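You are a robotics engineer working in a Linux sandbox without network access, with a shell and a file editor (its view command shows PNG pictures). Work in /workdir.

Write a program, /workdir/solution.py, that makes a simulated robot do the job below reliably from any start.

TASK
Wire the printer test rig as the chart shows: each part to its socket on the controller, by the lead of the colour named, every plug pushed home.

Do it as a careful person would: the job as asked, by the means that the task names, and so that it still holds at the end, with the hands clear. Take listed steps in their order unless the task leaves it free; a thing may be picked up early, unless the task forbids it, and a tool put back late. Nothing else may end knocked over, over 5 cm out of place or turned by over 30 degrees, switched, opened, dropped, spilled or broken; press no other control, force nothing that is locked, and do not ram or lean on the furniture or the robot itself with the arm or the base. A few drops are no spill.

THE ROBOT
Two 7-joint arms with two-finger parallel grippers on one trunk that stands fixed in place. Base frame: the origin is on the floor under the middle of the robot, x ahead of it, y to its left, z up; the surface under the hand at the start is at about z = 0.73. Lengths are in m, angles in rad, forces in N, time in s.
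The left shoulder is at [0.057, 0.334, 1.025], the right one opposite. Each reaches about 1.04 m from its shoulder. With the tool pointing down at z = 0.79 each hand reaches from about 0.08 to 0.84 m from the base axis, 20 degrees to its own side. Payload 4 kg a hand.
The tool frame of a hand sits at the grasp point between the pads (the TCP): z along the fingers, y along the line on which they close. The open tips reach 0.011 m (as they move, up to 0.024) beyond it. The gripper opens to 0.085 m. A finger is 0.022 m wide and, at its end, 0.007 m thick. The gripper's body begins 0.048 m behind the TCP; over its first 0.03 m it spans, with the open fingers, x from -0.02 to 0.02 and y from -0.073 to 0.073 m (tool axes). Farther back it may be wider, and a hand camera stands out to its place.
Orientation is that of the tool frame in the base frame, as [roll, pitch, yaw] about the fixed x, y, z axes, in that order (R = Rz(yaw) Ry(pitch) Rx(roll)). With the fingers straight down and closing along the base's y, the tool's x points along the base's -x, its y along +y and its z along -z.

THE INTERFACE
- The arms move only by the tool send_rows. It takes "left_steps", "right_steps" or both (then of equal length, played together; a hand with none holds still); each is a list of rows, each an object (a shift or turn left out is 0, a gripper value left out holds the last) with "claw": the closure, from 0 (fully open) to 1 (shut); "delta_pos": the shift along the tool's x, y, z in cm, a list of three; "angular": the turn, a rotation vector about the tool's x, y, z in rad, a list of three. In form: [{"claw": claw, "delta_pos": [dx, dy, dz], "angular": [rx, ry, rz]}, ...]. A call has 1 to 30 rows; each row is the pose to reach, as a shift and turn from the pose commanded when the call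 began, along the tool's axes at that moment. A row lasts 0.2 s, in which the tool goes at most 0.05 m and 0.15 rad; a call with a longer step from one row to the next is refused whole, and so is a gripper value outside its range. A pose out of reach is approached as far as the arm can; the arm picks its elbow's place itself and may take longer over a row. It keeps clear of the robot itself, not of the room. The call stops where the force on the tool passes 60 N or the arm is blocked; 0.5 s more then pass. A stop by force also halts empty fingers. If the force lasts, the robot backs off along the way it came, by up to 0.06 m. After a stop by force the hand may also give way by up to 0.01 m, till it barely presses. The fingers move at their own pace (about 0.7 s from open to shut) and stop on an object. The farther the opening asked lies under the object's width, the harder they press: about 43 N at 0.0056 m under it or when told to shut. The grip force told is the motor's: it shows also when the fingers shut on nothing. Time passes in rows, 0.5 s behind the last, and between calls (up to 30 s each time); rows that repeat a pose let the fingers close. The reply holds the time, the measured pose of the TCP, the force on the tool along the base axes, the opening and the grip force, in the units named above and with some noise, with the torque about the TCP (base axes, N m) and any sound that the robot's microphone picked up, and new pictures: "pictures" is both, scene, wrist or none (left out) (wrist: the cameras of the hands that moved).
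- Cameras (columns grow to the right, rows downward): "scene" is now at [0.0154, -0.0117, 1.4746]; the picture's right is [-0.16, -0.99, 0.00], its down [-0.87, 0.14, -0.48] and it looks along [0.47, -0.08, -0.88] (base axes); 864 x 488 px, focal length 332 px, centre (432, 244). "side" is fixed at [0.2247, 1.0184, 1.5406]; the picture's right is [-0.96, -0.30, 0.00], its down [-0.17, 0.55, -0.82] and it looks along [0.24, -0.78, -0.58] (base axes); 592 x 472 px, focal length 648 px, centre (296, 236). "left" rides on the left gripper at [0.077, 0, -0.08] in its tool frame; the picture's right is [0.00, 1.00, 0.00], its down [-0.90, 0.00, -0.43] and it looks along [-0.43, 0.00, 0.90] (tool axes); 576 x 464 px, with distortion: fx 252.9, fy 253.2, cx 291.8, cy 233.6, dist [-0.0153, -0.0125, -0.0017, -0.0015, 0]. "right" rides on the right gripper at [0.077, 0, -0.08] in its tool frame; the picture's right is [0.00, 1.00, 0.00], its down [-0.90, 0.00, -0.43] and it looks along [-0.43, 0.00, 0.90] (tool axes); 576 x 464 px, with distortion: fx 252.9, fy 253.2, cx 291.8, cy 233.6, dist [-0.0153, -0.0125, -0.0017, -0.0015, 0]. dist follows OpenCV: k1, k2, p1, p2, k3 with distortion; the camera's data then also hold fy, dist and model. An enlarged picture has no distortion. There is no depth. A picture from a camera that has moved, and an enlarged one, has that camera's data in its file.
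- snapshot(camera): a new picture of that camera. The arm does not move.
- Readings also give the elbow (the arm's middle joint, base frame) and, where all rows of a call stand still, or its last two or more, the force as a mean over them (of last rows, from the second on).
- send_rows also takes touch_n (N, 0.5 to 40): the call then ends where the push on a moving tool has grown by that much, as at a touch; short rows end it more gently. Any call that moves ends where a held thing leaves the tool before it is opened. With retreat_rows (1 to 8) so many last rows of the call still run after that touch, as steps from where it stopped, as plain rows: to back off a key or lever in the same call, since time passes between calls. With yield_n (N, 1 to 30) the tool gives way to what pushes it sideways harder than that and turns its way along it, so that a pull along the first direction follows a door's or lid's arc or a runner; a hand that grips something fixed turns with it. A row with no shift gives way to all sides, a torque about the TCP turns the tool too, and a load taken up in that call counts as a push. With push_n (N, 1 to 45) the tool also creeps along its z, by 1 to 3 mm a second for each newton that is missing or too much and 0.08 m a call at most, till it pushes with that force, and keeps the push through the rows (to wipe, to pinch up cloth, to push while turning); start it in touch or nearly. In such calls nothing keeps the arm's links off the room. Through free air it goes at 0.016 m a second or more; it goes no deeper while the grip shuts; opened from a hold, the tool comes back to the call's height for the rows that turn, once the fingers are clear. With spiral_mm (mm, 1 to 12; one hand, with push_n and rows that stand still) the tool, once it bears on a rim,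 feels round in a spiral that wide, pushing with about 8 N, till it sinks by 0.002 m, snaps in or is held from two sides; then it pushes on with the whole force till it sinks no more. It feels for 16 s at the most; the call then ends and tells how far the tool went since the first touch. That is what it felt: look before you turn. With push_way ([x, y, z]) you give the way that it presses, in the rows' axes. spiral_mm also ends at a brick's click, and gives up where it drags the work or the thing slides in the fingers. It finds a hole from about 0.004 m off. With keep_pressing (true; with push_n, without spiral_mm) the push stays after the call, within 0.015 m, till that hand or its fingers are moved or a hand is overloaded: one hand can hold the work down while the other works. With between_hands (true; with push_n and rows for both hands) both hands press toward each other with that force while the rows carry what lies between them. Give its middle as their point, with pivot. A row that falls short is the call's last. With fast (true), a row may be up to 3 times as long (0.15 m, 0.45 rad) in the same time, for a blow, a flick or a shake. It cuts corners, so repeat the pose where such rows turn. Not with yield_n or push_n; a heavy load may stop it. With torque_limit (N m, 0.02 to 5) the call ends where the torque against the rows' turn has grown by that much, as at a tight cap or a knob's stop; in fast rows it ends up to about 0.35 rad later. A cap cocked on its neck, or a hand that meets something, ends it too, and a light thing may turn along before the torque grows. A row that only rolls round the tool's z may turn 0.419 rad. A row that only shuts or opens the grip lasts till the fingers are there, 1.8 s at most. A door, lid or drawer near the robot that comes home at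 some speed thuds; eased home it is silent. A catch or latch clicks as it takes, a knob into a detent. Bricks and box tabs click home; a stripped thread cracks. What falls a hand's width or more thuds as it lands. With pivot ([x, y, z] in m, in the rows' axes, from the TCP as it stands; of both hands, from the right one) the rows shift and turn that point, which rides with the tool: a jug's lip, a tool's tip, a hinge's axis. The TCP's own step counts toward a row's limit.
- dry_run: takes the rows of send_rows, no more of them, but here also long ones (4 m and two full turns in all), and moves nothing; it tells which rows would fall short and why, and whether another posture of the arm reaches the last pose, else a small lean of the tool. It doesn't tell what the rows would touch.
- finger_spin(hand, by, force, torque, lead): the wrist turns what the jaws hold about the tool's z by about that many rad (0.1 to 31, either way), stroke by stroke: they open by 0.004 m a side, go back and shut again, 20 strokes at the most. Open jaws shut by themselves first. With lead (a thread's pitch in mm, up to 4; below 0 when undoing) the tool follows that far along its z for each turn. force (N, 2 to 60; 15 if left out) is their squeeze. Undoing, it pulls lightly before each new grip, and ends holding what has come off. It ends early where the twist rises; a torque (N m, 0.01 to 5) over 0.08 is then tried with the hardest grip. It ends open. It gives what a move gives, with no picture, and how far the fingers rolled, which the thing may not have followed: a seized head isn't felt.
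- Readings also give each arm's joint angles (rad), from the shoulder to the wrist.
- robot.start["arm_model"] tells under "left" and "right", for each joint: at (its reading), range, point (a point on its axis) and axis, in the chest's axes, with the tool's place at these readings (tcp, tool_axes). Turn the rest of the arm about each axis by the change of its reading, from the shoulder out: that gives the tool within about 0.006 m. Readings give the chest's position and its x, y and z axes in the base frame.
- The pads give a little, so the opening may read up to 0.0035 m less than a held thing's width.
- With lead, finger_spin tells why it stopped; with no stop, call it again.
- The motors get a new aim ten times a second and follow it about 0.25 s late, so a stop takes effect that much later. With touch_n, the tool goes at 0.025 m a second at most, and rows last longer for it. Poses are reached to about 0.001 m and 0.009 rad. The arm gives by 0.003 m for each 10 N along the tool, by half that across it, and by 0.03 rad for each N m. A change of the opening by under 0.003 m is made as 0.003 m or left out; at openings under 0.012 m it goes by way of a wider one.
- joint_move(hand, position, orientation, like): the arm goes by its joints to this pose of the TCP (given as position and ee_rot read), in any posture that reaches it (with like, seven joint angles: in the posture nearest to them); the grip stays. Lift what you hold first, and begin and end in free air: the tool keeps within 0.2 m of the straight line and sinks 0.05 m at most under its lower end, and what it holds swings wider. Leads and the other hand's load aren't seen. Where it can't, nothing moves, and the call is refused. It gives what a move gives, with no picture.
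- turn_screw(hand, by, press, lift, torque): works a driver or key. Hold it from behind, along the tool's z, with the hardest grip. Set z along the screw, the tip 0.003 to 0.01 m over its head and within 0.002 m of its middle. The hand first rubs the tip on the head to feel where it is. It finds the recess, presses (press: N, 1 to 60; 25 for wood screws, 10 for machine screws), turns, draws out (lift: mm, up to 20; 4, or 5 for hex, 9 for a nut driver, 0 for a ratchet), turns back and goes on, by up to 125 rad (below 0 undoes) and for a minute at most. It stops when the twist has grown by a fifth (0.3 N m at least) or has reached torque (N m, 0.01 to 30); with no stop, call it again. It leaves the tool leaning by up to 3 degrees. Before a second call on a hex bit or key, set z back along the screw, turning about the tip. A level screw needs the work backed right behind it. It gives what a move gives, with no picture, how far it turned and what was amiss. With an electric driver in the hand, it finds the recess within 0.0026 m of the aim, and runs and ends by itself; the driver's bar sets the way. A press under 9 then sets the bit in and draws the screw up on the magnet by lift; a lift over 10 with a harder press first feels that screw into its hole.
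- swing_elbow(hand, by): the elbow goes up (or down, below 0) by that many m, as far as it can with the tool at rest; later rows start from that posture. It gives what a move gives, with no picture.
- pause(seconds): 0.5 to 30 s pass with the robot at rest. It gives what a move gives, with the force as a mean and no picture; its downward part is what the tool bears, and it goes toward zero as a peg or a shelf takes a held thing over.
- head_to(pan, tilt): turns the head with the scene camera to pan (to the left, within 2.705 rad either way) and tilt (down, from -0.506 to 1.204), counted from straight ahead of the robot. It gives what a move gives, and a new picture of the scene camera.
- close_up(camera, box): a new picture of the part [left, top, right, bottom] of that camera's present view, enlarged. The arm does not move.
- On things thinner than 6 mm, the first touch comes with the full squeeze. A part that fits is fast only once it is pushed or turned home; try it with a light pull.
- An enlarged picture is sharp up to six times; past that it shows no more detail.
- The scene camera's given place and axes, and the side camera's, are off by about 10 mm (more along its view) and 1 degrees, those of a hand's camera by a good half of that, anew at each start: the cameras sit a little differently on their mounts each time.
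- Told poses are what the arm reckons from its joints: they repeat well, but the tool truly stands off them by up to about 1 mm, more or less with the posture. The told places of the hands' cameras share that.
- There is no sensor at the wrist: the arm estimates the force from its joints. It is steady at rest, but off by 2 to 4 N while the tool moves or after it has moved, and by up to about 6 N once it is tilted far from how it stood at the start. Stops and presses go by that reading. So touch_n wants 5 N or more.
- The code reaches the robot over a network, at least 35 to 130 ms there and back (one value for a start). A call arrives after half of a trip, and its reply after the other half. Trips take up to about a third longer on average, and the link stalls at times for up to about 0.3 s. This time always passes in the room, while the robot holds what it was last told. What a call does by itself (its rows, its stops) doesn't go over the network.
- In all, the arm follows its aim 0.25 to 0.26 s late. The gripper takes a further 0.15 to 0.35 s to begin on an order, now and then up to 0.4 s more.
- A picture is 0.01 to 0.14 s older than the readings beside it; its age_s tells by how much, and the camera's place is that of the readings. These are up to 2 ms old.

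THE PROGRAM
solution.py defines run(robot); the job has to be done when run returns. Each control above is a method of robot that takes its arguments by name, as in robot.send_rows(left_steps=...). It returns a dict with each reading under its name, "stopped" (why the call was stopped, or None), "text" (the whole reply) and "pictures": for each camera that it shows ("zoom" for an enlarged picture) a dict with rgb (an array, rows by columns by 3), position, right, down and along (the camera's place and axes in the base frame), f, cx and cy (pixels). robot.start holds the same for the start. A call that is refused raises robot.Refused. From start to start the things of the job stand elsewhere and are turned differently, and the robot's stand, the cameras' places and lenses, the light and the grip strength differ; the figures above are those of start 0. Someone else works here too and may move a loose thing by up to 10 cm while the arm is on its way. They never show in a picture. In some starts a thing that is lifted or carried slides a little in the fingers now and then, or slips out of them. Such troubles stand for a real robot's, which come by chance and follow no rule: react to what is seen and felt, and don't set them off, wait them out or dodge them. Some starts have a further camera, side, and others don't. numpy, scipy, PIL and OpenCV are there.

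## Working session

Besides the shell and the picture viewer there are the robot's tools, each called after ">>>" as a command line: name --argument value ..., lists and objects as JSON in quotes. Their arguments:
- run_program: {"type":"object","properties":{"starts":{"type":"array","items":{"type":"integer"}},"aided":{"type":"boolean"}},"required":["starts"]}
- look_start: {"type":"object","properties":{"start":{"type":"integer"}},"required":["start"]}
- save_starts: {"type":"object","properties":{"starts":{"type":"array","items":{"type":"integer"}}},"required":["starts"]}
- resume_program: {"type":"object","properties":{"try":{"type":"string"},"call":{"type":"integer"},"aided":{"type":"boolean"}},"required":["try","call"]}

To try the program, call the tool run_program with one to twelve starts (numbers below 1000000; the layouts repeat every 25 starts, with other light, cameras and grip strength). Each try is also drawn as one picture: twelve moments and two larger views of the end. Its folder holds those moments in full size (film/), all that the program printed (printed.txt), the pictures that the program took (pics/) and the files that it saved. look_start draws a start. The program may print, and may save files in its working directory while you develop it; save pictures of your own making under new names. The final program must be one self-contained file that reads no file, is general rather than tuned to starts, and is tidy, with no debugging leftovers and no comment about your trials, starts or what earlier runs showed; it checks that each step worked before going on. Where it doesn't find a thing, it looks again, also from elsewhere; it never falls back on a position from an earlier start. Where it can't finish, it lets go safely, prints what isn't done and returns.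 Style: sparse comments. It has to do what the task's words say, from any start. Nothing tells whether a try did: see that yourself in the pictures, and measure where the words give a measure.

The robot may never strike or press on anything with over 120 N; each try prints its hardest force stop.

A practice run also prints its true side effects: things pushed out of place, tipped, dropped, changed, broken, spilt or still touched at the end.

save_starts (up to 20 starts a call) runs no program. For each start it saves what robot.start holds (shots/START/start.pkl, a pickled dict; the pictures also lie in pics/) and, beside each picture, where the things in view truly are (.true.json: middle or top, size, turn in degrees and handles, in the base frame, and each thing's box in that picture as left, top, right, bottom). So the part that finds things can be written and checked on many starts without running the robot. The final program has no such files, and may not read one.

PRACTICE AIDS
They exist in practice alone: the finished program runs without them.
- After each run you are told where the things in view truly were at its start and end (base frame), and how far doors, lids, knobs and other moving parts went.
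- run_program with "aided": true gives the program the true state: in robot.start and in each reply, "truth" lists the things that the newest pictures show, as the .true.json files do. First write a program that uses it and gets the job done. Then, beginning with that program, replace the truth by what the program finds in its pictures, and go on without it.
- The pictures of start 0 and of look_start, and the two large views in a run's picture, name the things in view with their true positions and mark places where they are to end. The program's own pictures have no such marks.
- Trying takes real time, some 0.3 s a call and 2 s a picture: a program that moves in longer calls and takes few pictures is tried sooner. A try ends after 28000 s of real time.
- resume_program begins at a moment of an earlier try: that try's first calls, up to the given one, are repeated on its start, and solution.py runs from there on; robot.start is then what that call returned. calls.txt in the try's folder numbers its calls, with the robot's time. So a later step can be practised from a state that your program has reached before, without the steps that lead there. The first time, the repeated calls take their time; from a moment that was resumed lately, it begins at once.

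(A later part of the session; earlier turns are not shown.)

View /workdir/tmp/m0.png

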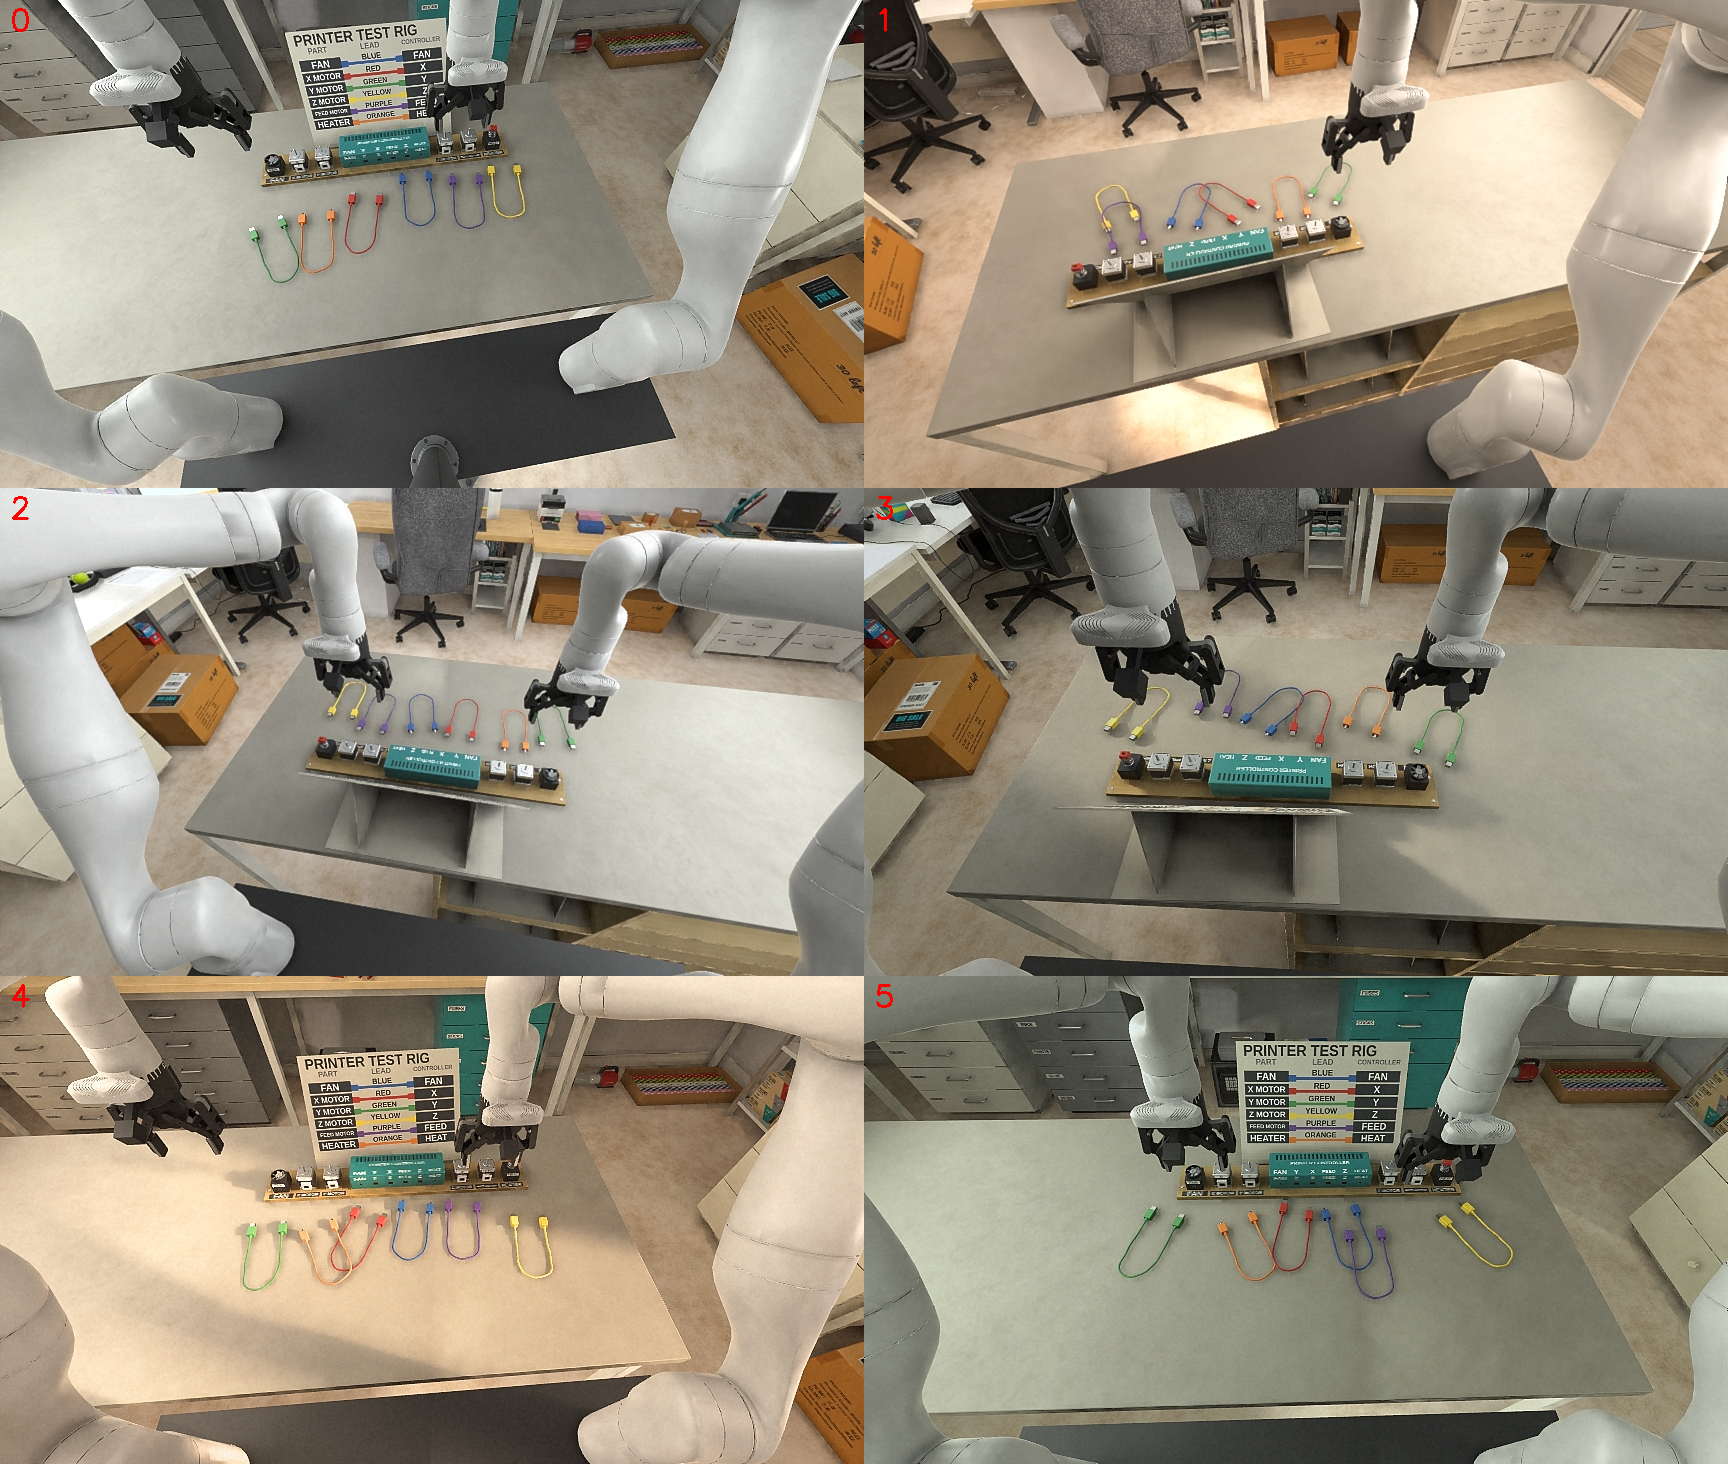

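View /workdir/tmp/m1.png

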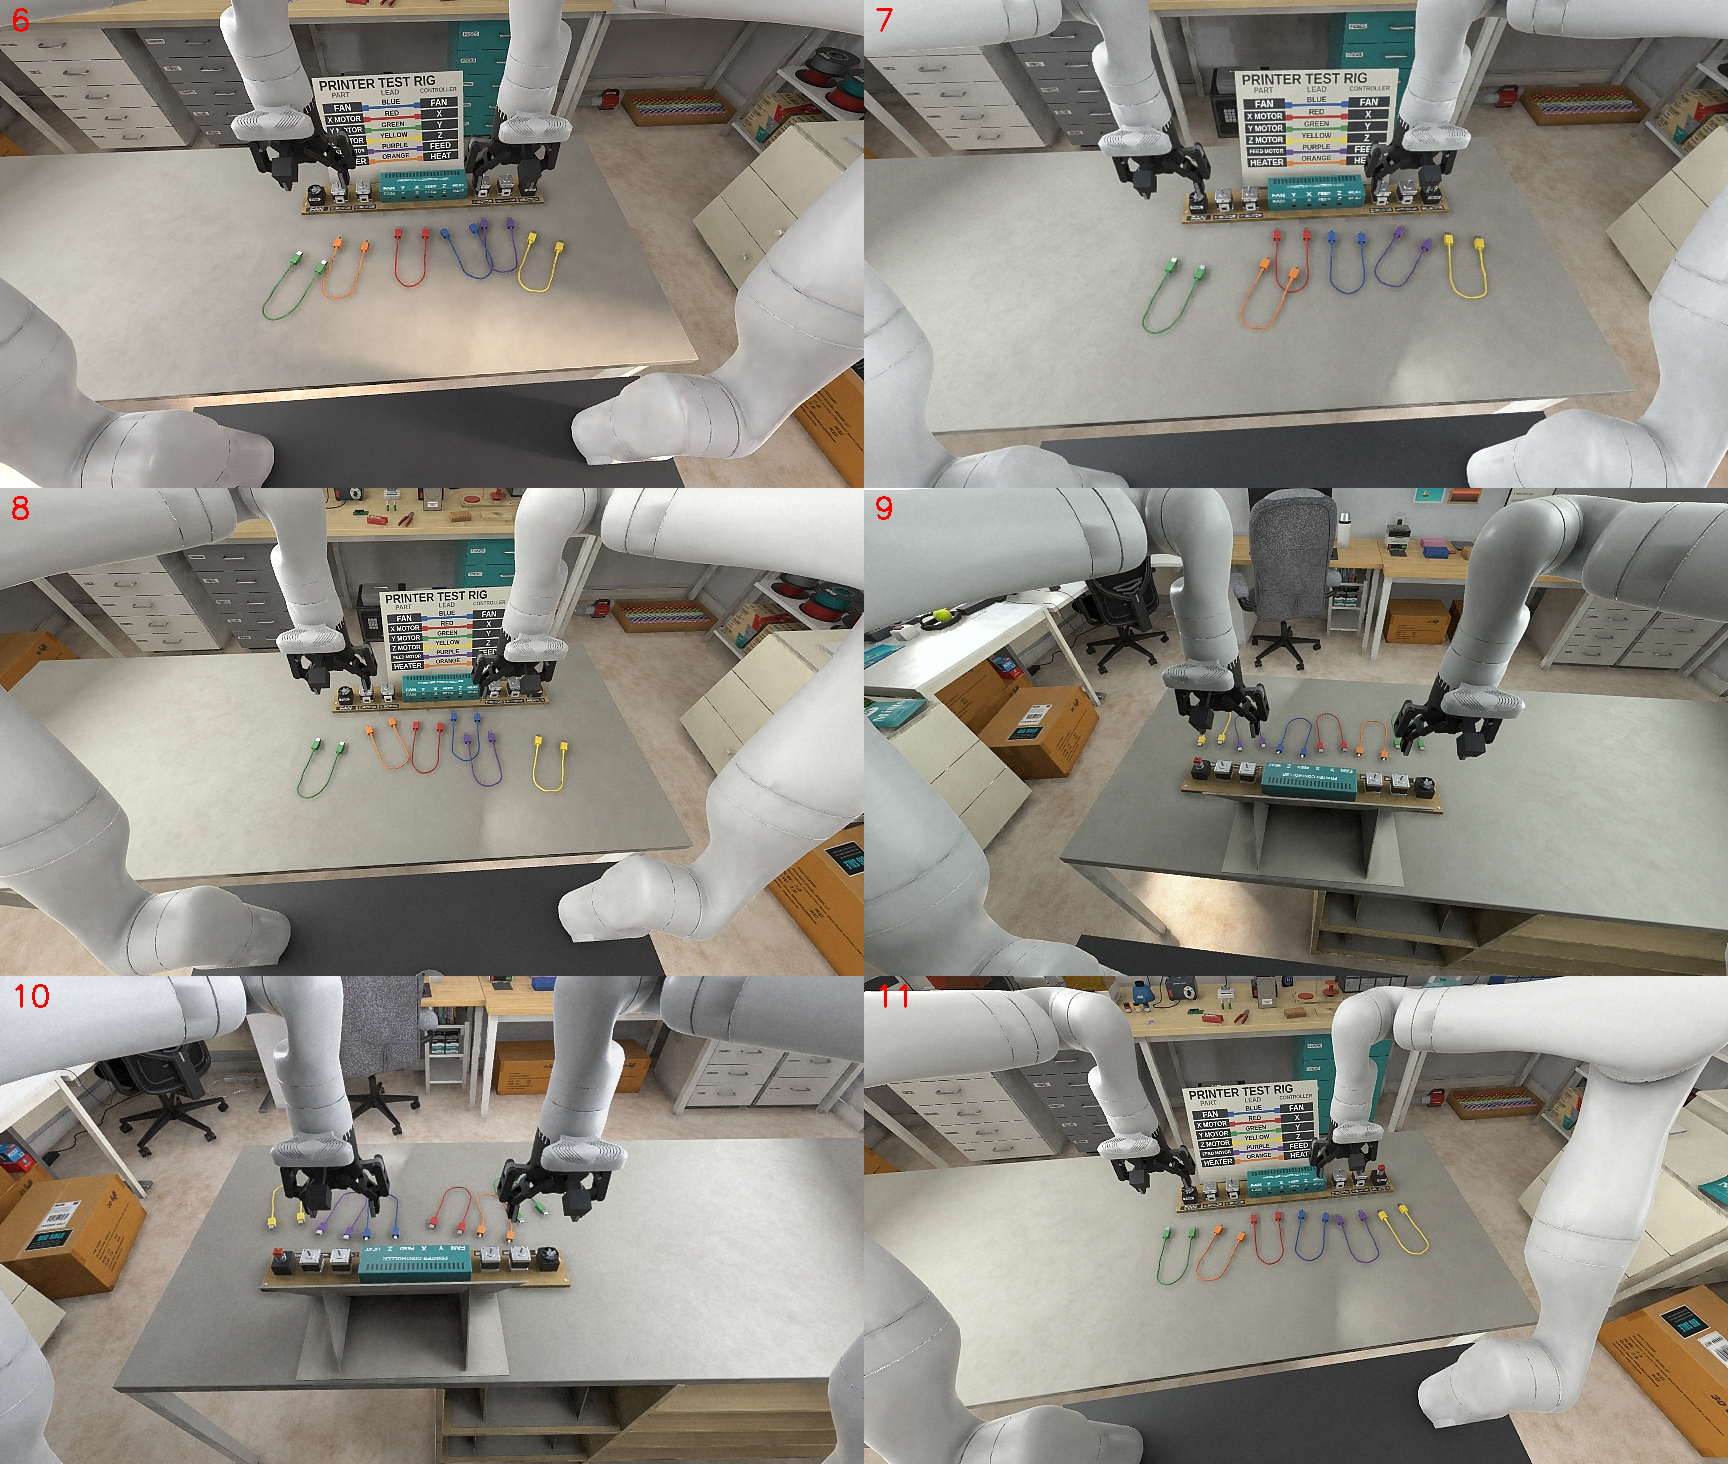

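```bash
cd /workdir; cat > tmp/geo.py <<'E'
import pickle,numpy as np,json,glob
def ray(c,u,v):
    return c['along']+c['right']*(u-c['cx'])/c['f']+c['down']*(v-c['cy'])/c['f']
def hit(c,u,v,z):
    d=ray(c,u,v); return c['position']+d*(z-c['position'][2])/d[2]
d=pickle.load(open('shots/0/start.pkl','rb'))
c=d['pictures']['scene']
for p in [(262,186),(508,155),(342,167),(431,157),(277,172),(494,145),(352,199),(404,179)]:
    print(p,hit(c,*p,0.737).round(3))
for s in range(12):
    d=pickle.load(open(f'shots/{s}/start.pkl','rb'))
    print(s,list(d['pictures']),d['left_position'],d['right_position'],d['left_ee_rot'],d['head pan, tilt'],d['chest position'],d['pictures']['left']['f'],d['pictures']['scene']['f'],d['pictures']['scene']['position'],d['pictures']['left']['rgb'].shape)
    T={}
    for f in glob.glob(f'shots/{s}/pics/*.true.json'):
        for t in json.load(open(f))['things']:
            T[(t['name'],tuple(t['centre']))]=t
    for k,t in sorted(T.items()):
        if 'test lead' not in k[0]: print('   ',k,t.get('size'),t.get('yaw'),t.get('tilt'),[x for x in t if x not in('name','centre','size','yaw','tilt','foot_top_z','box')])
E
python3 tmp/geo.py | cut -c1-260 | head -120
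```

```text
(262, 186) [0.674 0.363 0.737]
(508, 155) [ 0.674 -0.349  0.737]
(342, 167) [0.707 0.139 0.737]
(431, 157) [ 0.703 -0.122  0.737]
(277, 172) [0.719 0.324 0.737]
(494, 145) [ 0.72  -0.318  0.737]
(352, 199) [0.588 0.116 0.737]
(404, 179) [ 0.634 -0.033  0.737]
0 ['scene', 'right', 'left', 'side'] [0.4637, 0.2845, 1.0757] [0.5221, -0.1502, 1.0091] [3.141, 0.0, 3.138] [-0.162, 1.07] [0.0002, 0.0001, 1.0249] 252.9 331.8 [ 0.0154 -0.0117  1.4746] (464, 576, 3)
    ('blue lead plug', (0.627, -0.093, 0.737)) [0.018, 0.014, 0.044] -91.0 90 []
    ('blue lead plug', (0.629, -0.017, 0.737)) [0.018, 0.014, 0.044] -91.0 90 []
    ('green lead plug', (0.507, 0.384, 0.737)) [0.018, 0.014, 0.047] -70.0 90 []
    ('green lead plug', (0.533, 0.313, 0.737)) [0.018, 0.014, 0.047] -70.0 90 []
    ('purple lead plug', (0.595, -0.234, 0.737)) [0.018, 0.014, 0.047] -97.0 90 []
    ('purple lead plug', (0.603, -0.158, 0.737)) [0.018, 0.014, 0.047] -97.0 90 []
    ('red lead plug', (0.567, 0.053, 0.737)) [0.018, 0.014, 0.047] -101.0 90 []
    ('red lead plug', (0.582, 0.128, 0.737)) [0.018, 0.014, 0.047] -101.0 90 []
    ('yellow lead plug', (0.61, -0.351, 0.737)) [0.018, 0.014, 0.047] -97.0 90 []
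    ('yellow lead plug', (0.62, -0.275, 0.737)) [0.018, 0.014, 0.047] -97.0 90 []
1 ['scene', 'right', 'left', 'side'] [0.3226, 0.559, 1.0657] [0.4767, -0.2609, 1.0716] [-3.141, 0.0, -3.141] [-0.255, 0.925] [0.0, 0.0001, 1.0247] 252.9 367.7 [ 0.0245 -0.021   1.4858] (464, 576, 3)
    ('blue lead plug', (0.708, 0.076, 0.737)) [0.018, 0.014, 0.044] 72.0 90 []
    ('blue lead plug', (0.732, 0.148, 0.737)) [0.018, 0.014, 0.044] 72.0 90 []
    ('green lead plug', (0.704, -0.316, 0.737)) [0.018, 0.014, 0.047] 53.0 90 []
    ('green lead plug', (0.749, -0.255, 0.737)) [0.018, 0.014, 0.047] 53.0 90 []
    ('purple lead plug', (0.681, 0.297, 0.737)) [0.018, 0.014, 0.047] 99.0 90 []
    ('purple lead plug', (0.693, 0.222, 0.737)) [0.018, 0.014, 0.047] 99.0 90 []
    ('red lead plug', (0.702, -0.017, 0.737)) [0.018, 0.014, 0.047] 126.0 90 []
    ('red lead plug', (0.747, -0.078, 0.737)) [0.018, 0.014, 0.047] 126.0 90 []
    ('yellow lead plug', (0.759, 0.317, 0.737)) [0.018, 0.014, 0.047] 107.0 90 []
    ('yellow lead plug', (0.782, 0.244, 0.737)) [0.018, 0.014, 0.047] 107.0 90 []
2 ['scene', 'right', 'left', 'side'] [0.4901, 0.2357, 1.0398] [0.5139, -0.1769, 1.0061] [-3.14, 0.0, 3.141] [0.162, 0.853] [0.0001, -0.0, 1.0247] 252.9 315.2 [0.0308 0.0143 1.4921] (464, 576, 3)
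    ('blue lead plug', (0.674, 0.174, 0.737)) [0.018, 0.014, 0.044] 103.0 90 []
    ('blue lead plug', (0.691, 0.1, 0.737)) [0.018, 0.014, 0.044] 103.0 90 []
    ('green lead plug', (0.691, -0.233, 0.737)) [0.018, 0.014, 0.047] 91.0 90 []
    ('green lead plug', (0.694, -0.321, 0.737)) [0.018, 0.014, 0.047] 99.0 90 []
    ('purple lead plug', (0.657, 0.258, 0.737)) [0.018, 0.014, 0.047] 87.0 90 []
    ('purple lead plug', (0.66, 0.334, 0.737)) [0.018, 0.014, 0.047] 88.0 90 []
    ('red lead plug', (0.673, -0.02, 0.737)) [0.018, 0.014, 0.047] 85.0 90 []
    ('red lead plug', (0.68, 0.055, 0.737)) [0.018, 0.014, 0.047] 85.0 90 []
    ('yellow lead plug', (0.703, 0.447, 0.737)) [0.018, 0.014, 0.047] 91.0 90 []
    ('yellow lead plug', (0.704, 0.371, 0.737)) [0.018, 0.014, 0.047] 91.0 90 []
3 ['scene', 'right', 'left', 'side'] [0.4196, 0.1882, 1.1052] [0.5095, -0.1889, 1.0164] [-3.138, 0.002, -3.14] [0.028, 0.845] [-0.0001, 0.0001, 1.0246] 252.9 393.2 [0.0325 0.0025 1.4929] (464, 576, 3)
    ('blue lead plug', (0.674, 0.096, 0.737)) [0.018, 0.014, 0.044] 55.0 90 []
    ('blue lead plug', (0.71, 0.163, 0.737)) [0.018, 0.014, 0.044] 56.0 90 []
    ('green lead plug', (0.603, -0.33, 0.737)) [0.018, 0.014, 0.047] 64.0 90 []
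    ('green lead plug', (0.637, -0.261, 0.737)) [0.018, 0.014, 0.047] 64.0 90 []
    ('purple lead plug', (0.733, 0.214, 0.737)) [0.018, 0.014, 0.047] 84.0 90 []
    ('purple lead plug', (0.74, 0.289, 0.737)) [0.018, 0.014, 0.047] 84.0 90 []
    ('red lead plug', (0.645, -0.024, 0.737)) [0.018, 0.014, 0.047] 80.0 90 []
    ('red lead plug', (0.681, 0.04, 0.738)) [0.018, 0.014, 0.047] 85.0 86 []
    ('yellow lead plug', (0.651, 0.425, 0.737)) [0.018, 0.014, 0.047] 71.0 90 []
    ('yellow lead plug', (0.676, 0.497, 0.737)) [0.018, 0.014, 0.047] 71.0 90 []
4 ['scene', 'right', 'left', 'side'] [0.5132, 0.36, 1.0628] [0.5162, -0.1704, 0.9994] [-3.14, 0.002, 3.14] [-0.079, 0.935] [-0.0001, 0.0, 1.0246] 252.9 360.4 [ 0.0262 -0.0065  1.485 ] (464, 576, 3)
    ('blue lead plug', (0.614, -0.062, 0.737)) [0.018, 0.014, 0.044] -100.0 90 []
    ('blue lead plug', (0.627, 0.013, 0.737)) [0.018, 0.014, 0.044] -100.0 90 []
    ('green lead plug', (0.572, 0.391, 0.737)) [0.018, 0.014, 0.047] -87.0 90 []
    ('green lead plug', (0.575, 0.315, 0.737)) [0.018, 0.014, 0.047] -87.0 90 []
    ('purple lead plug', (0.611, -0.187, 0.737)) [0.018, 0.014, 0.047] -97.0 90 []
    ('purple lead plug', (0.62, -0.112, 0.737)) [0.018, 0.014, 0.047] -97.0 90 []
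    ('red lead plug', (0.583, 0.066, 0.737)) [0.018, 0.014, 0.047] -112.0 90 []
    ('red lead plug', (0.614, 0.135, 0.737)) [0.018, 0.014, 0.047] -113.0 90 []
    ('yellow lead plug', (0.55, -0.352, 0.737)) [0.018, 0.014, 0.047] -96.0 90 []
    ('yellow lead plug', (0.558, -0.277, 0.737)) [0.018, 0.014, 0.047] -96.0 90 []
5 ['scene', 'right', 'left', 'side'] [0.5187, 0.1614, 1.0092] [0.4849, -0.245, 1.0035] [3.141, 0.002, 3.14] [-0.017, 0.932] [0.0001, -0.0001, 1.0249] 252.9 389.2 [ 0.0267 -0.0015  1.4854] (464, 576, 3)
    ('blue lead plug', (0.609, -0.09, 0.737)) [0.018, 0.014, 0.044] -79.0 90 []
    ('blue lead plug', (0.623, -0.165, 0.737)) [0.018, 0.014, 0.044] -79.0 90 []
    ('green lead plug', (0.596, 0.264, 0.737)) [0.018, 0.014, 0.047] -109.0 90 []
    ('green lead plug', (0.621, 0.336, 0.737)) [0.018, 0.014, 0.047] -109.0 90 []
    ('purple lead plug', (0.548, -0.139, 0.737)) [0.018, 0.014, 0.047] -87.0 89 []
    ('purple lead plug', (0.551, -0.215, 0.737)) [0.018, 0.014, 0.047] -88.0 90 []
    ('red lead plug', (0.61, -0.049, 0.737)) [0.018, 0.014, 0.047] -94.0 90 []
    ('red lead plug', (0.633, 0.012, 0.737)) [0.018, 0.014, 0.047] -101.0 90 []
    ('yellow lead plug', (0.585, -0.376, 0.737)) [0.018, 0.014, 0.047] -60.0 90 []
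    ('yellow lead plug', (0.623, -0.442, 0.737)) [0.018, 0.014, 0.047] -60.0 90 []
6 ['scene', 'right', 'left', 'side'] [0.431, 0.1603, 1.0874] [0.4304, -0.1613, 1.0679] [-3.141, 0.0, 3.142] [-0.059, 0.962] [-0.0, -0.0002, 1.0249] 252.9 331.0 [ 0.0244 -0.0048  1.4828] (464, 576, 3)
    ('blue lead plug', (0.572, -0.082, 0.737)) [0.018, 0.014, 0.044] -68.0 90 []
    ('blue lead plug', (0.584, -0.165, 0.738)) [0.018, 0.014, 0.044] -71.0 87 []
    ('green lead plug', (0.479, 0.25, 0.737)) [0.018, 0.014, 0.047] -115.0 90 []
    ('green lead plug', (0.512, 0.319, 0.737)) [0.018, 0.014, 0.047] -115.0 90 []
    ('purple lead plug', (0.595, -0.273, 0.737)) [0.018, 0.014, 0.047] -94.0 90 []
    ('purple lead plug', (0.598, -0.197, 0.737)) [0.018, 0.014, 0.047] -95.0 90 []
    ('red lead plug', (0.575, -0.027, 0.737)) [0.018, 0.014, 0.047] -94.0 90 []
    ('red lead plug', (0.581, 0.049, 0.737)) [0.018, 0.014, 0.047] -94.0 90 []
    ('yellow lead plug', (0.507, -0.391, 0.737)) [0.018, 0.014, 0.047] -118.0 90 []
    ('yellow lead plug', (0.542, -0.324, 0.737)) [0.018, 0.014, 0.047] -118.0 90 []
7 ['scene', 'right', 'left', 'side'] [0.504, 0.2026, 1.0184] [0.5018, -0.2082, 1.0094] [-3.141, 0.0, -3.141] [-0.044, 0.942] [0.0, -0.0001, 1.025] 252.9 364.9 [ 0.0259 -0.0036  1.4845] (464, 576, 3)
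    ('blue lead plug', (0.591, -0.188, 0.737)) [0.018, 0.014, 0.044] -96.0 90 []
    ('blue lead plug', (0.599, -0.112, 0.737)) [0.018, 0.014, 0.044] -96.0 90 []
    ('green lead plug', (0.507, 0.215, 0.737)) [0.018, 0.014, 0.047] -109.0 90 []
    ('green lead plug', (0.532, 0.287, 0.737)) [0.018, 0.014, 0.047] -109.0 90 []
    ('purple lead plug', (0.561, -0.35, 0.737)) [0.018, 0.014, 0.047] -128.0 90 []
    ('purple lead plug', (0.607, -0.29, 0.737)) [0.018, 0.014, 0.047] -128.0 90 []
    ('red lead plug', (0.61, -0.048, 0.737)) [0.018, 0.014, 0.047] -93.0 90 []
    ('red lead plug', (0.614, 0.028, 0.737)) [0.018, 0.014, 0.047] -93.0 90 []
    ('yellow lead plug', (0.558, -0.483, 0.737)) [0.018, 0.014, 0.047] -102.0 90 []
    ('yellow lead plug', (0.574, -0.409, 0.737)) [0.018, 0.014, 0.047] -102.0 90 []
8 ['scene', 'right', 'left', 'side'] [0.4372, 0.1434, 1.0814] [0.4235, -0.1787, 1.0628] [-3.141, 0.0, -3.142] [-0.073, 0.934] [0.0001, 0.0001, 1.0248] 252.9 304.3 [ 0.0264 -0.006   1.4852] (464, 576, 3)
    ('blue lead plug', (0.619, -0.19, 0.737)) [0.018, 0.014, 0.044] -96.0 90 []
    ('blue lead plug', (0.627, -0.114, 0.737)) [0.018, 0.014, 0.044] -96.0 90 []
    ('green lead plug', (0.524, 0.237, 0.737)) [0.018, 0.014, 0.047] -103.0 90 []
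    ('green lead plug', (0.542, 0.31, 0.737)) [0.018, 0.014, 0.047] -103.0 90 []
    ('purple lead plug', (0.538, -0.147, 0.737)) [0.018, 0.014, 0.047] -88.0 88 []
    ('purple lead plug', (0.541, -0.223, 0.737)) [0.018, 0.014, 0.047] -88.0 90 []
    ('red lead plug', (0.589, -0.067, 0.737)) [0.018, 0.014, 0.047] -97.0 90 []
    ('red lead plug', (0.599, 0.008, 0.737)) [0.018, 0.014, 0.047] -97.0 90 []
    ('yellow lead plug', (0.495, -0.435, 0.737)) [0.018, 0.014, 0.047] -109.0 90 []
    ('yellow lead plug', (0.52, -0.363, 0.737)) [0.018, 0.014, 0.047] -109.0 90 []
9 ['scene', 'right', 'left', 'side'] [0.4273, 0.1701, 1.0982] [0.4218, -0.1833, 1.0877] [-3.141, 0.0, -3.141] [0.115, 0.791] [0.0001, 0.0003, 1.0248] 252.9 317.7 [0.0351 0.0106 1.4977] (464, 576, 3)
    ('blue lead plug', (0.702, 0.058, 0.737)) [0.018, 0.014, 0.044] 84.0 90 []
    ('blue lead plug', (0.71, 0.134, 0.737)) [0.018, 0.014, 0.044] 84.0 90 []
    ('green lead plug', (0.77, -0.238, 0.737)) [0.018, 0.014, 0.047] 91.0 90 []
    ('green lead plug', (0.771, -0.314, 0.737)) [0.018, 0.014, 0.047] 91.0 90 []
    ('purple lead plug', (0.709, 0.264, 0.737)) [0.018, 0.014, 0.047] 110.0 90 []
    ('purple lead plug', (0.731, 0.193, 0.737)) [0.018, 0.014, 0.047] 110.0 90 []
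    ('red lead plug', (0.729, 0.006, 0.737)) [0.018, 0.014, 0.047] 98.0 90 []
    ('red lead plug', (0.74, -0.069, 0.737)) [0.018, 0.014, 0.047] 98.0 90 []
    ('yellow lead plug', (0.717, 0.392, 0.737)) [0.018, 0.014, 0.047] 91.0 90 []
    ('yellow lead plug', (0.731, 0.33, 0.737)) [0.018, 0.014, 0.047] 90.0 90 []
10 ['scene', 'right', 'left', 'side'] [0.4419, 0.1269, 1.08] [0.4249, -0.1765, 1.0836] [3.141, 0.0, -3.141] [-0.007, 0.806] [0.0001, -0.0002, 1.0248] 252.9 386.3 [ 3.4700e-02 -5.0000e-04  1.4962e+00] (464, 576, 3)
    ('blue lead plug', (0.695, 0.162, 0.737)) [0.018, 0.014, 0.044] 92.0 90 []
```

```bash
cd /workdir; cat > tmp/base.py <<'E'
import pickle, numpy as np, cv2
from scipy.spatial.transform import Rotation as Rot

def down_pose(heading, lean=0.0):
    """heading: direction in which the hand camera looks (base yaw); lean>0 tips the fingers forward"""
    f = np.array([np.cos(heading), np.sin(heading), 0.0])
    z = np.array([0, 0, -1.0]) * np.cos(lean) + f * np.sin(lean)
    x = -f * np.cos(lean) + np.array([0, 0, -1.0]) * np.sin(lean)
    return np.column_stack([x, np.cross(z, x), z])

class Arm:
    def __init__(s, robot, side):
        s.r, s.side = robot, side
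        s.read(robot.start); s.p, s.R = s.mp.copy(), s.mR.copy()
    def read(s, d):
        s.d = d
        s.mp = np.array(d[s.side + '_position']); s.mR = Rot.from_euler('xyz', d[s.side + '_ee_rot']).as_matrix()
        s.F = np.array(d[s.side + '_ft_force']); s.q = np.array(d[s.side + '_joint angles'])
    def rows(s, p, R, step=0.04, astep=0.12, claw=None):
        dp = s.R.T @ (p - s.p); rv = Rot.from_matrix(s.R.T @ R).as_rotvec()
        n = int(max(1, np.ceil(np.linalg.norm(dp) / step), np.ceil(np.linalg.norm(rv) / astep)))
        out = []
        for i in range(1, n + 1):
            r = {'delta_pos': (dp * 100 * i / n).tolist(), 'angular': (rv * i / n).tolist()}
            if claw is not None: r['claw'] = claw
            out.append(r)
        return out
    def go(s, p, R=None, step=0.04, claw=None, hold=0, **kw):
        p = np.array(p, float); R = s.R if R is None else R
        while True:
            rows = s.rows(p, R, step, claw=claw)
            if len(rows) + hold <= 30: break
            r = rows[24]
            d = s.r.send_rows(**{s.side + '_steps': rows[:25]})
            s.p = s.p + s.R @ np.array(r['delta_pos']) / 100; s.R = s.R @ Rot.from_rotvec(r['angular']).as_matrix()
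        d = s.r.send_rows(**{s.side + '_steps': rows + [rows[-1]] * hold}, **kw)
        s.read(d); s.p, s.R = p, R
        e = np.linalg.norm(s.mp - p); a = Rot.from_matrix(s.mR.T @ R).magnitude()
        print(f"[{d['time_s']:.1f}] {s.side} go {p.round(4)} err {((s.mp-p)*1000).round(1)} {a:.3f} F {s.F} open {d[s.side+'_opening']} stop {d['stopped']}")
        if d['stopped'] or e > 0.004: print(d['text']); s.p, s.R = s.mp.copy(), s.mR.copy()
        return d
LOG = []
def keep(d, tag):
    LOG.append((tag, {k: v for k, v in d.items() if k != 'arm_model'}))
    pickle.dump(LOG, open('log.pkl', 'wb'))
    return d
E
cat tmp/base.py > solution.py; cat >> solution.py <<'E'
def run(robot):
    R, L = Arm(robot, 'right'), Arm(robot, 'left')
    L.go([0.40, 0.55, 1.05]); R.go([0.40, -0.5, 1.05])
    d = keep(robot.snapshot(camera='scene'), 'scene')
    print(d['text'])
    keep(robot.close_up(camera='scene', box=[240, 10, 540, 200]), 'chart')
    keep(robot.close_up(camera='scene', box=[250, 130, 394, 211]), 'rigL')
    keep(robot.close_up(camera='scene', box=[380, 115, 524, 196]), 'rigR')
    for y in (-0.28, -0.18, -0.06, 0.06):
        d = keep(R.go([0.64, y, 0.80], down_pose(0), pictures='wrist', hold=2), f'R{y}')
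        keep(robot.close_up(camera='right', box=[192, 180, 392, 341]), f'Rz{y}')
    R.go([0.40, -0.5, 1.05])
    for y in (0.3, 0.2):
        d = keep(L.go([0.64, y, 0.80], down_pose(0), pictures='wrist', hold=2), f'L{y}')
        keep(robot.close_up(camera='left', box=[192, 180, 392, 341]), f'Lz{y}')
    print(d['text'])
E
```

```text
(no output)
```

>>> run_program --starts '[0]'

```text
start 0: the program ran to its end; ended at 26 s after 19 calls; force stops 0; side effects: none; picture: runs/002_start0/film.png
truly, at the start (base frame, m): blue test lead middle [0.53, -0.053, 0.733]; blue lead plug middle [0.629, -0.017, 0.737], turned -91.0 degrees; blue lead plug middle [0.627, -0.093, 0.737], turned -91.0 degrees; red test lead middle [0.476, 0.11, 0.733]; red lead plug middle [0.582, 0.128, 0.737], turned -101.0 degrees; red lead plug middle [0.567, 0.053, 0.737], turned -101.0 degrees; green test lead middle [0.426, 0.314, 0.733]; green lead plug middle [0.507, 0.384, 0.737], turned -70.0 degrees; green lead plug middle [0.533, 0.313, 0.737], turned -70.0 degrees; yellow test lead middle [0.516, -0.3, 0.733]; yellow lead plug middle [0.62, -0.275, 0.737], turned -97.0 degrees; yellow lead plug middle [0.61, -0.351, 0.737], turned -97.0 degrees; purple test lead middle [0.5, -0.185, 0.733]; purple lead plug middle [0.603, -0.158, 0.737], turned -97.0 degrees; purple lead plug middle [0.595, -0.234, 0.737], turned -97.0 degrees; orange test lead middle [0.437, 0.224, 0.733]
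truly, at the end (base frame, m): blue test lead middle [0.53, -0.053, 0.733]; blue lead plug middle [0.629, -0.017, 0.737], turned -91.0 degrees; blue lead plug middle [0.627, -0.093, 0.737], turned -91.0 degrees; red test lead middle [0.476, 0.11, 0.733]; red lead plug middle [0.582, 0.128, 0.737], turned -101.0 degrees; red lead plug middle [0.567, 0.053, 0.737], turned -101.0 degrees; green test lead middle [0.426, 0.314, 0.733]; green lead plug middle [0.507, 0.384, 0.737], turned -70.0 degrees; green lead plug middle [0.533, 0.313, 0.737], turned -70.0 degrees; yellow test lead middle [0.516, -0.3, 0.733]; yellow lead plug middle [0.62, -0.275, 0.737], turned -97.0 degrees; yellow lead plug middle [0.61, -0.351, 0.737], turned -97.0 degrees; purple test lead middle [0.5, -0.185, 0.733]; purple lead plug middle [0.603, -0.158, 0.737], turned -97.0 degrees; purple lead plug middle [0.595, -0.234, 0.737], turned -97.0 degrees; orange test lead middle [0.437, 0.224, 0.733]
[2.8] left go [0.4  0.55 1.05] err [ 0.2 -0.7 -0.3] 0.000 F [-0.7 -0.8 -0.1] open 0.0852 stop None
[6.2] right go [ 0.4  -0.5   1.05] err [ 0.2  1.3 -0.1] 0.000 F [ 0.7  2.  -0.3] open 0.0852 stop None
taken
[10.4] right go [ 0.64 -0.28  0.8 ] err [ 0.4  0.3 -0.1] 0.002 F [ 0.8  0.5 -0.7] open 0.0852 stop None
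[12.2] right go [ 0.64 -0.18  0.8 ] err [0.4 0.5 0.2] 0.002 F [-1.1  0.3 -2.6] open 0.0852 stop None
[13.8] right go [ 0.64 -0.06  0.8 ] err [0.1 0.5 0. ] 0.002 F [1.1 1.3 0.2] open 0.0852 stop None
[15.5] right go [0.64 0.06 0.8 ] err [0.  0.5 0.8] 0.002 F [1.2 2.1 0.4] open 0.0852 stop None
[20.4] right go [ 0.4  -0.5   1.05] err [0.8 0.4 0.1] 0.002 F [-0.2  1.5  0. ] open 0.0852 stop None
[24.3] left go [0.64 0.3  0.8 ] err [ 0.2  0.4 -0.4] 0.004 F [ 0.6 -1.6  0. ] open 0.0852 stop None
[26.0] left go [0.64 0.2  0.8 ] err [0.2 0.5 0.4] 0.001 F [-0.5 -0.1 -0.1] open 0.0852 stop None
time_s: 26.0
left_position: [0.6402, 0.2005, 0.8004]
left_ee_rot: [-3.142, 0.0, -3.142]
left_ft_force: [-0.5, -0.1, -0.1]
left_mean force: [-0.19, -0.41, -0.22]
left_torque: [0.23, -0.14, 0.1]
left_opening: 0.0852
left_grasp_force: 0.2
left_joint angles: [-0.229, 1.185, -1.098, 1.22, 1.028, 1.3, 2.318]
left_elbow: [0.4361, 0.4258, 1.1889]
right_position: [0.4006, -0.4991, 1.0493]
right_ee_rot: [3.14, 0.0, -3.141]
right_ft_force: [-1.9, 2.3, -1.1]
right_mean force: [-1.93, 2.2, -0.96]
right_torque: [-0.53, -0.26, -0.14]
right_opening: 0.0852
right_grasp_force: 0.1
right_joint angles: [-1.374, 0.689, -1.634, 1.618, 0.686, 1.574, 2.868]
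right_elbow: [0.0991, -0.5899, 1.354]
left joints allow a turn about the tool's z of: [0.698, -6.283]
chest position: [0.0002, 0.0001, 1.0249]
chest axes: [[1.0, 0.0, 0.0], [0.0, 1.0, 0.0], [0.0, 0.0, 1.0]]
head pan, tilt: [-0.162, 1.07]
```

```bash
cd /workdir; ls runs/002_start0 runs/002_start0/pics; cat runs/002_start0/calls.txt | cut -c1-200; cat > tmp/sheet.py <<'E'
import sys,cv2,numpy as np
out=sys.argv[1]; ncol=int(sys.argv[2]); w=int(sys.argv[3])
ims=[]
for f in sys.argv[4:]:
    im=cv2.imread(f); h=int(im.shape[0]*w/im.shape[1]); im=cv2.resize(im,(w,h),interpolation=cv2.INTER_AREA if w<im.shape[1] else cv2.INTER_CUBIC)
    cv2.putText(im,f.split('/')[-1][:-4],(4,14),0,0.5,(0,0,255),1); ims.append(im)
H=max(i.shape[0] for i in ims)
ims=[np.pad(i,((0,H-i.shape[0]),(0,0),(0,0))) for i in ims]
while len(ims)%ncol: ims.append(np.zeros_like(ims[0]))
cv2.imwrite(out,np.vstack([np.hstack(ims[i:i+ncol]) for i in range(0,len(ims),ncol)]))
E
```

```text
runs/002_start0:
calls.txt
film
film.png
log.pkl
pics
printed.txt
solution.py

runs/002_start0/pics:
000_left.json
000_left.png
000_right.json
000_right.png
000_scene.json
000_scene.png
000_side.json
000_side.png
004_scene.json
004_scene.png
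005_zoom.json
005_zoom.png
006_zoom.json
006_zoom.png
007_zoom.json
007_zoom.png
008_right.json
008_right.png
009_zoom.json
009_zoom.png
010_right.json
010_right.png
012_zoom.json
012_zoom.png
013_right.json
013_right.png
014_zoom.json
014_zoom.png
015_right.json
015_right.png
016_zoom.json
016_zoom.png
019_left.json
019_left.png
020_zoom.json
020_zoom.png
021_left.json
021_left.png
023_zoom.json
023_zoom.png
1 2.8 s send_rows
2 6.2 s send_rows
3 6.2 s snapshot
4 6.3 s close_up
5 6.4 s close_up
6 6.5 s close_up
7 10.4 s send_rows
8 10.5 s close_up
9 12.2 s send_rows
10 12.3 s close_up
11 13.8 s send_rows
12 13.9 s close_up
13 15.5 s send_rows
14 15.6 s close_up
15 20.4 s send_rows
16 24.3 s send_rows
17 24.4 s close_up
18 26.0 s send_rows
19 26.1 s close_up
```

```bash
cd /workdir; P=runs/002_start0/pics; python3 -c "
import cv2
for n in ['005','009']: print(cv2.imread('$P/'+n+'_zoom.png').shape, open('$P/'+n+'_zoom.json').read())"; python3 tmp/sheet.py tmp/a.png 2 800 $P/005_zoom.png $P/006_zoom.png $P/007_zoom.png $P/004_scene.png;  python3 tmp/sheet.py tmp/b.png 3 576 $P/008_right.png $P/010_right.png $P/013_right.png $P/015_right.png $P/019_left.png $P/021_left.png; python3 tmp/sheet.py tmp/c.png 3 576 $P/009_zoom.png $P/012_zoom.png $P/014_zoom.png $P/016_zoom.png $P/020_zoom.png $P/023_zoom.png
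```

```text
(488, 864, 3) {"position": [0.0154, -0.0117, 1.4746], "right": [-0.162, -0.9868, 0.0], "down": [-0.8658, 0.1421, -0.4799], "along": [0.4735, -0.0777, -0.8773], "f": 852.3, "cx": 539.9, "cy": 601.0, "age_s": 0.018}
(461, 576, 3) {"position": [0.563, -0.2807, 0.8799], "right": [-0.0005, 1.0, 0.0036], "down": [0.9029, -0.0011, 0.4299], "along": [0.4299, 0.0035, -0.9029], "f": 718.9, "cx": 286.6, "cy": 152.5, "age_s": 0.036}
```

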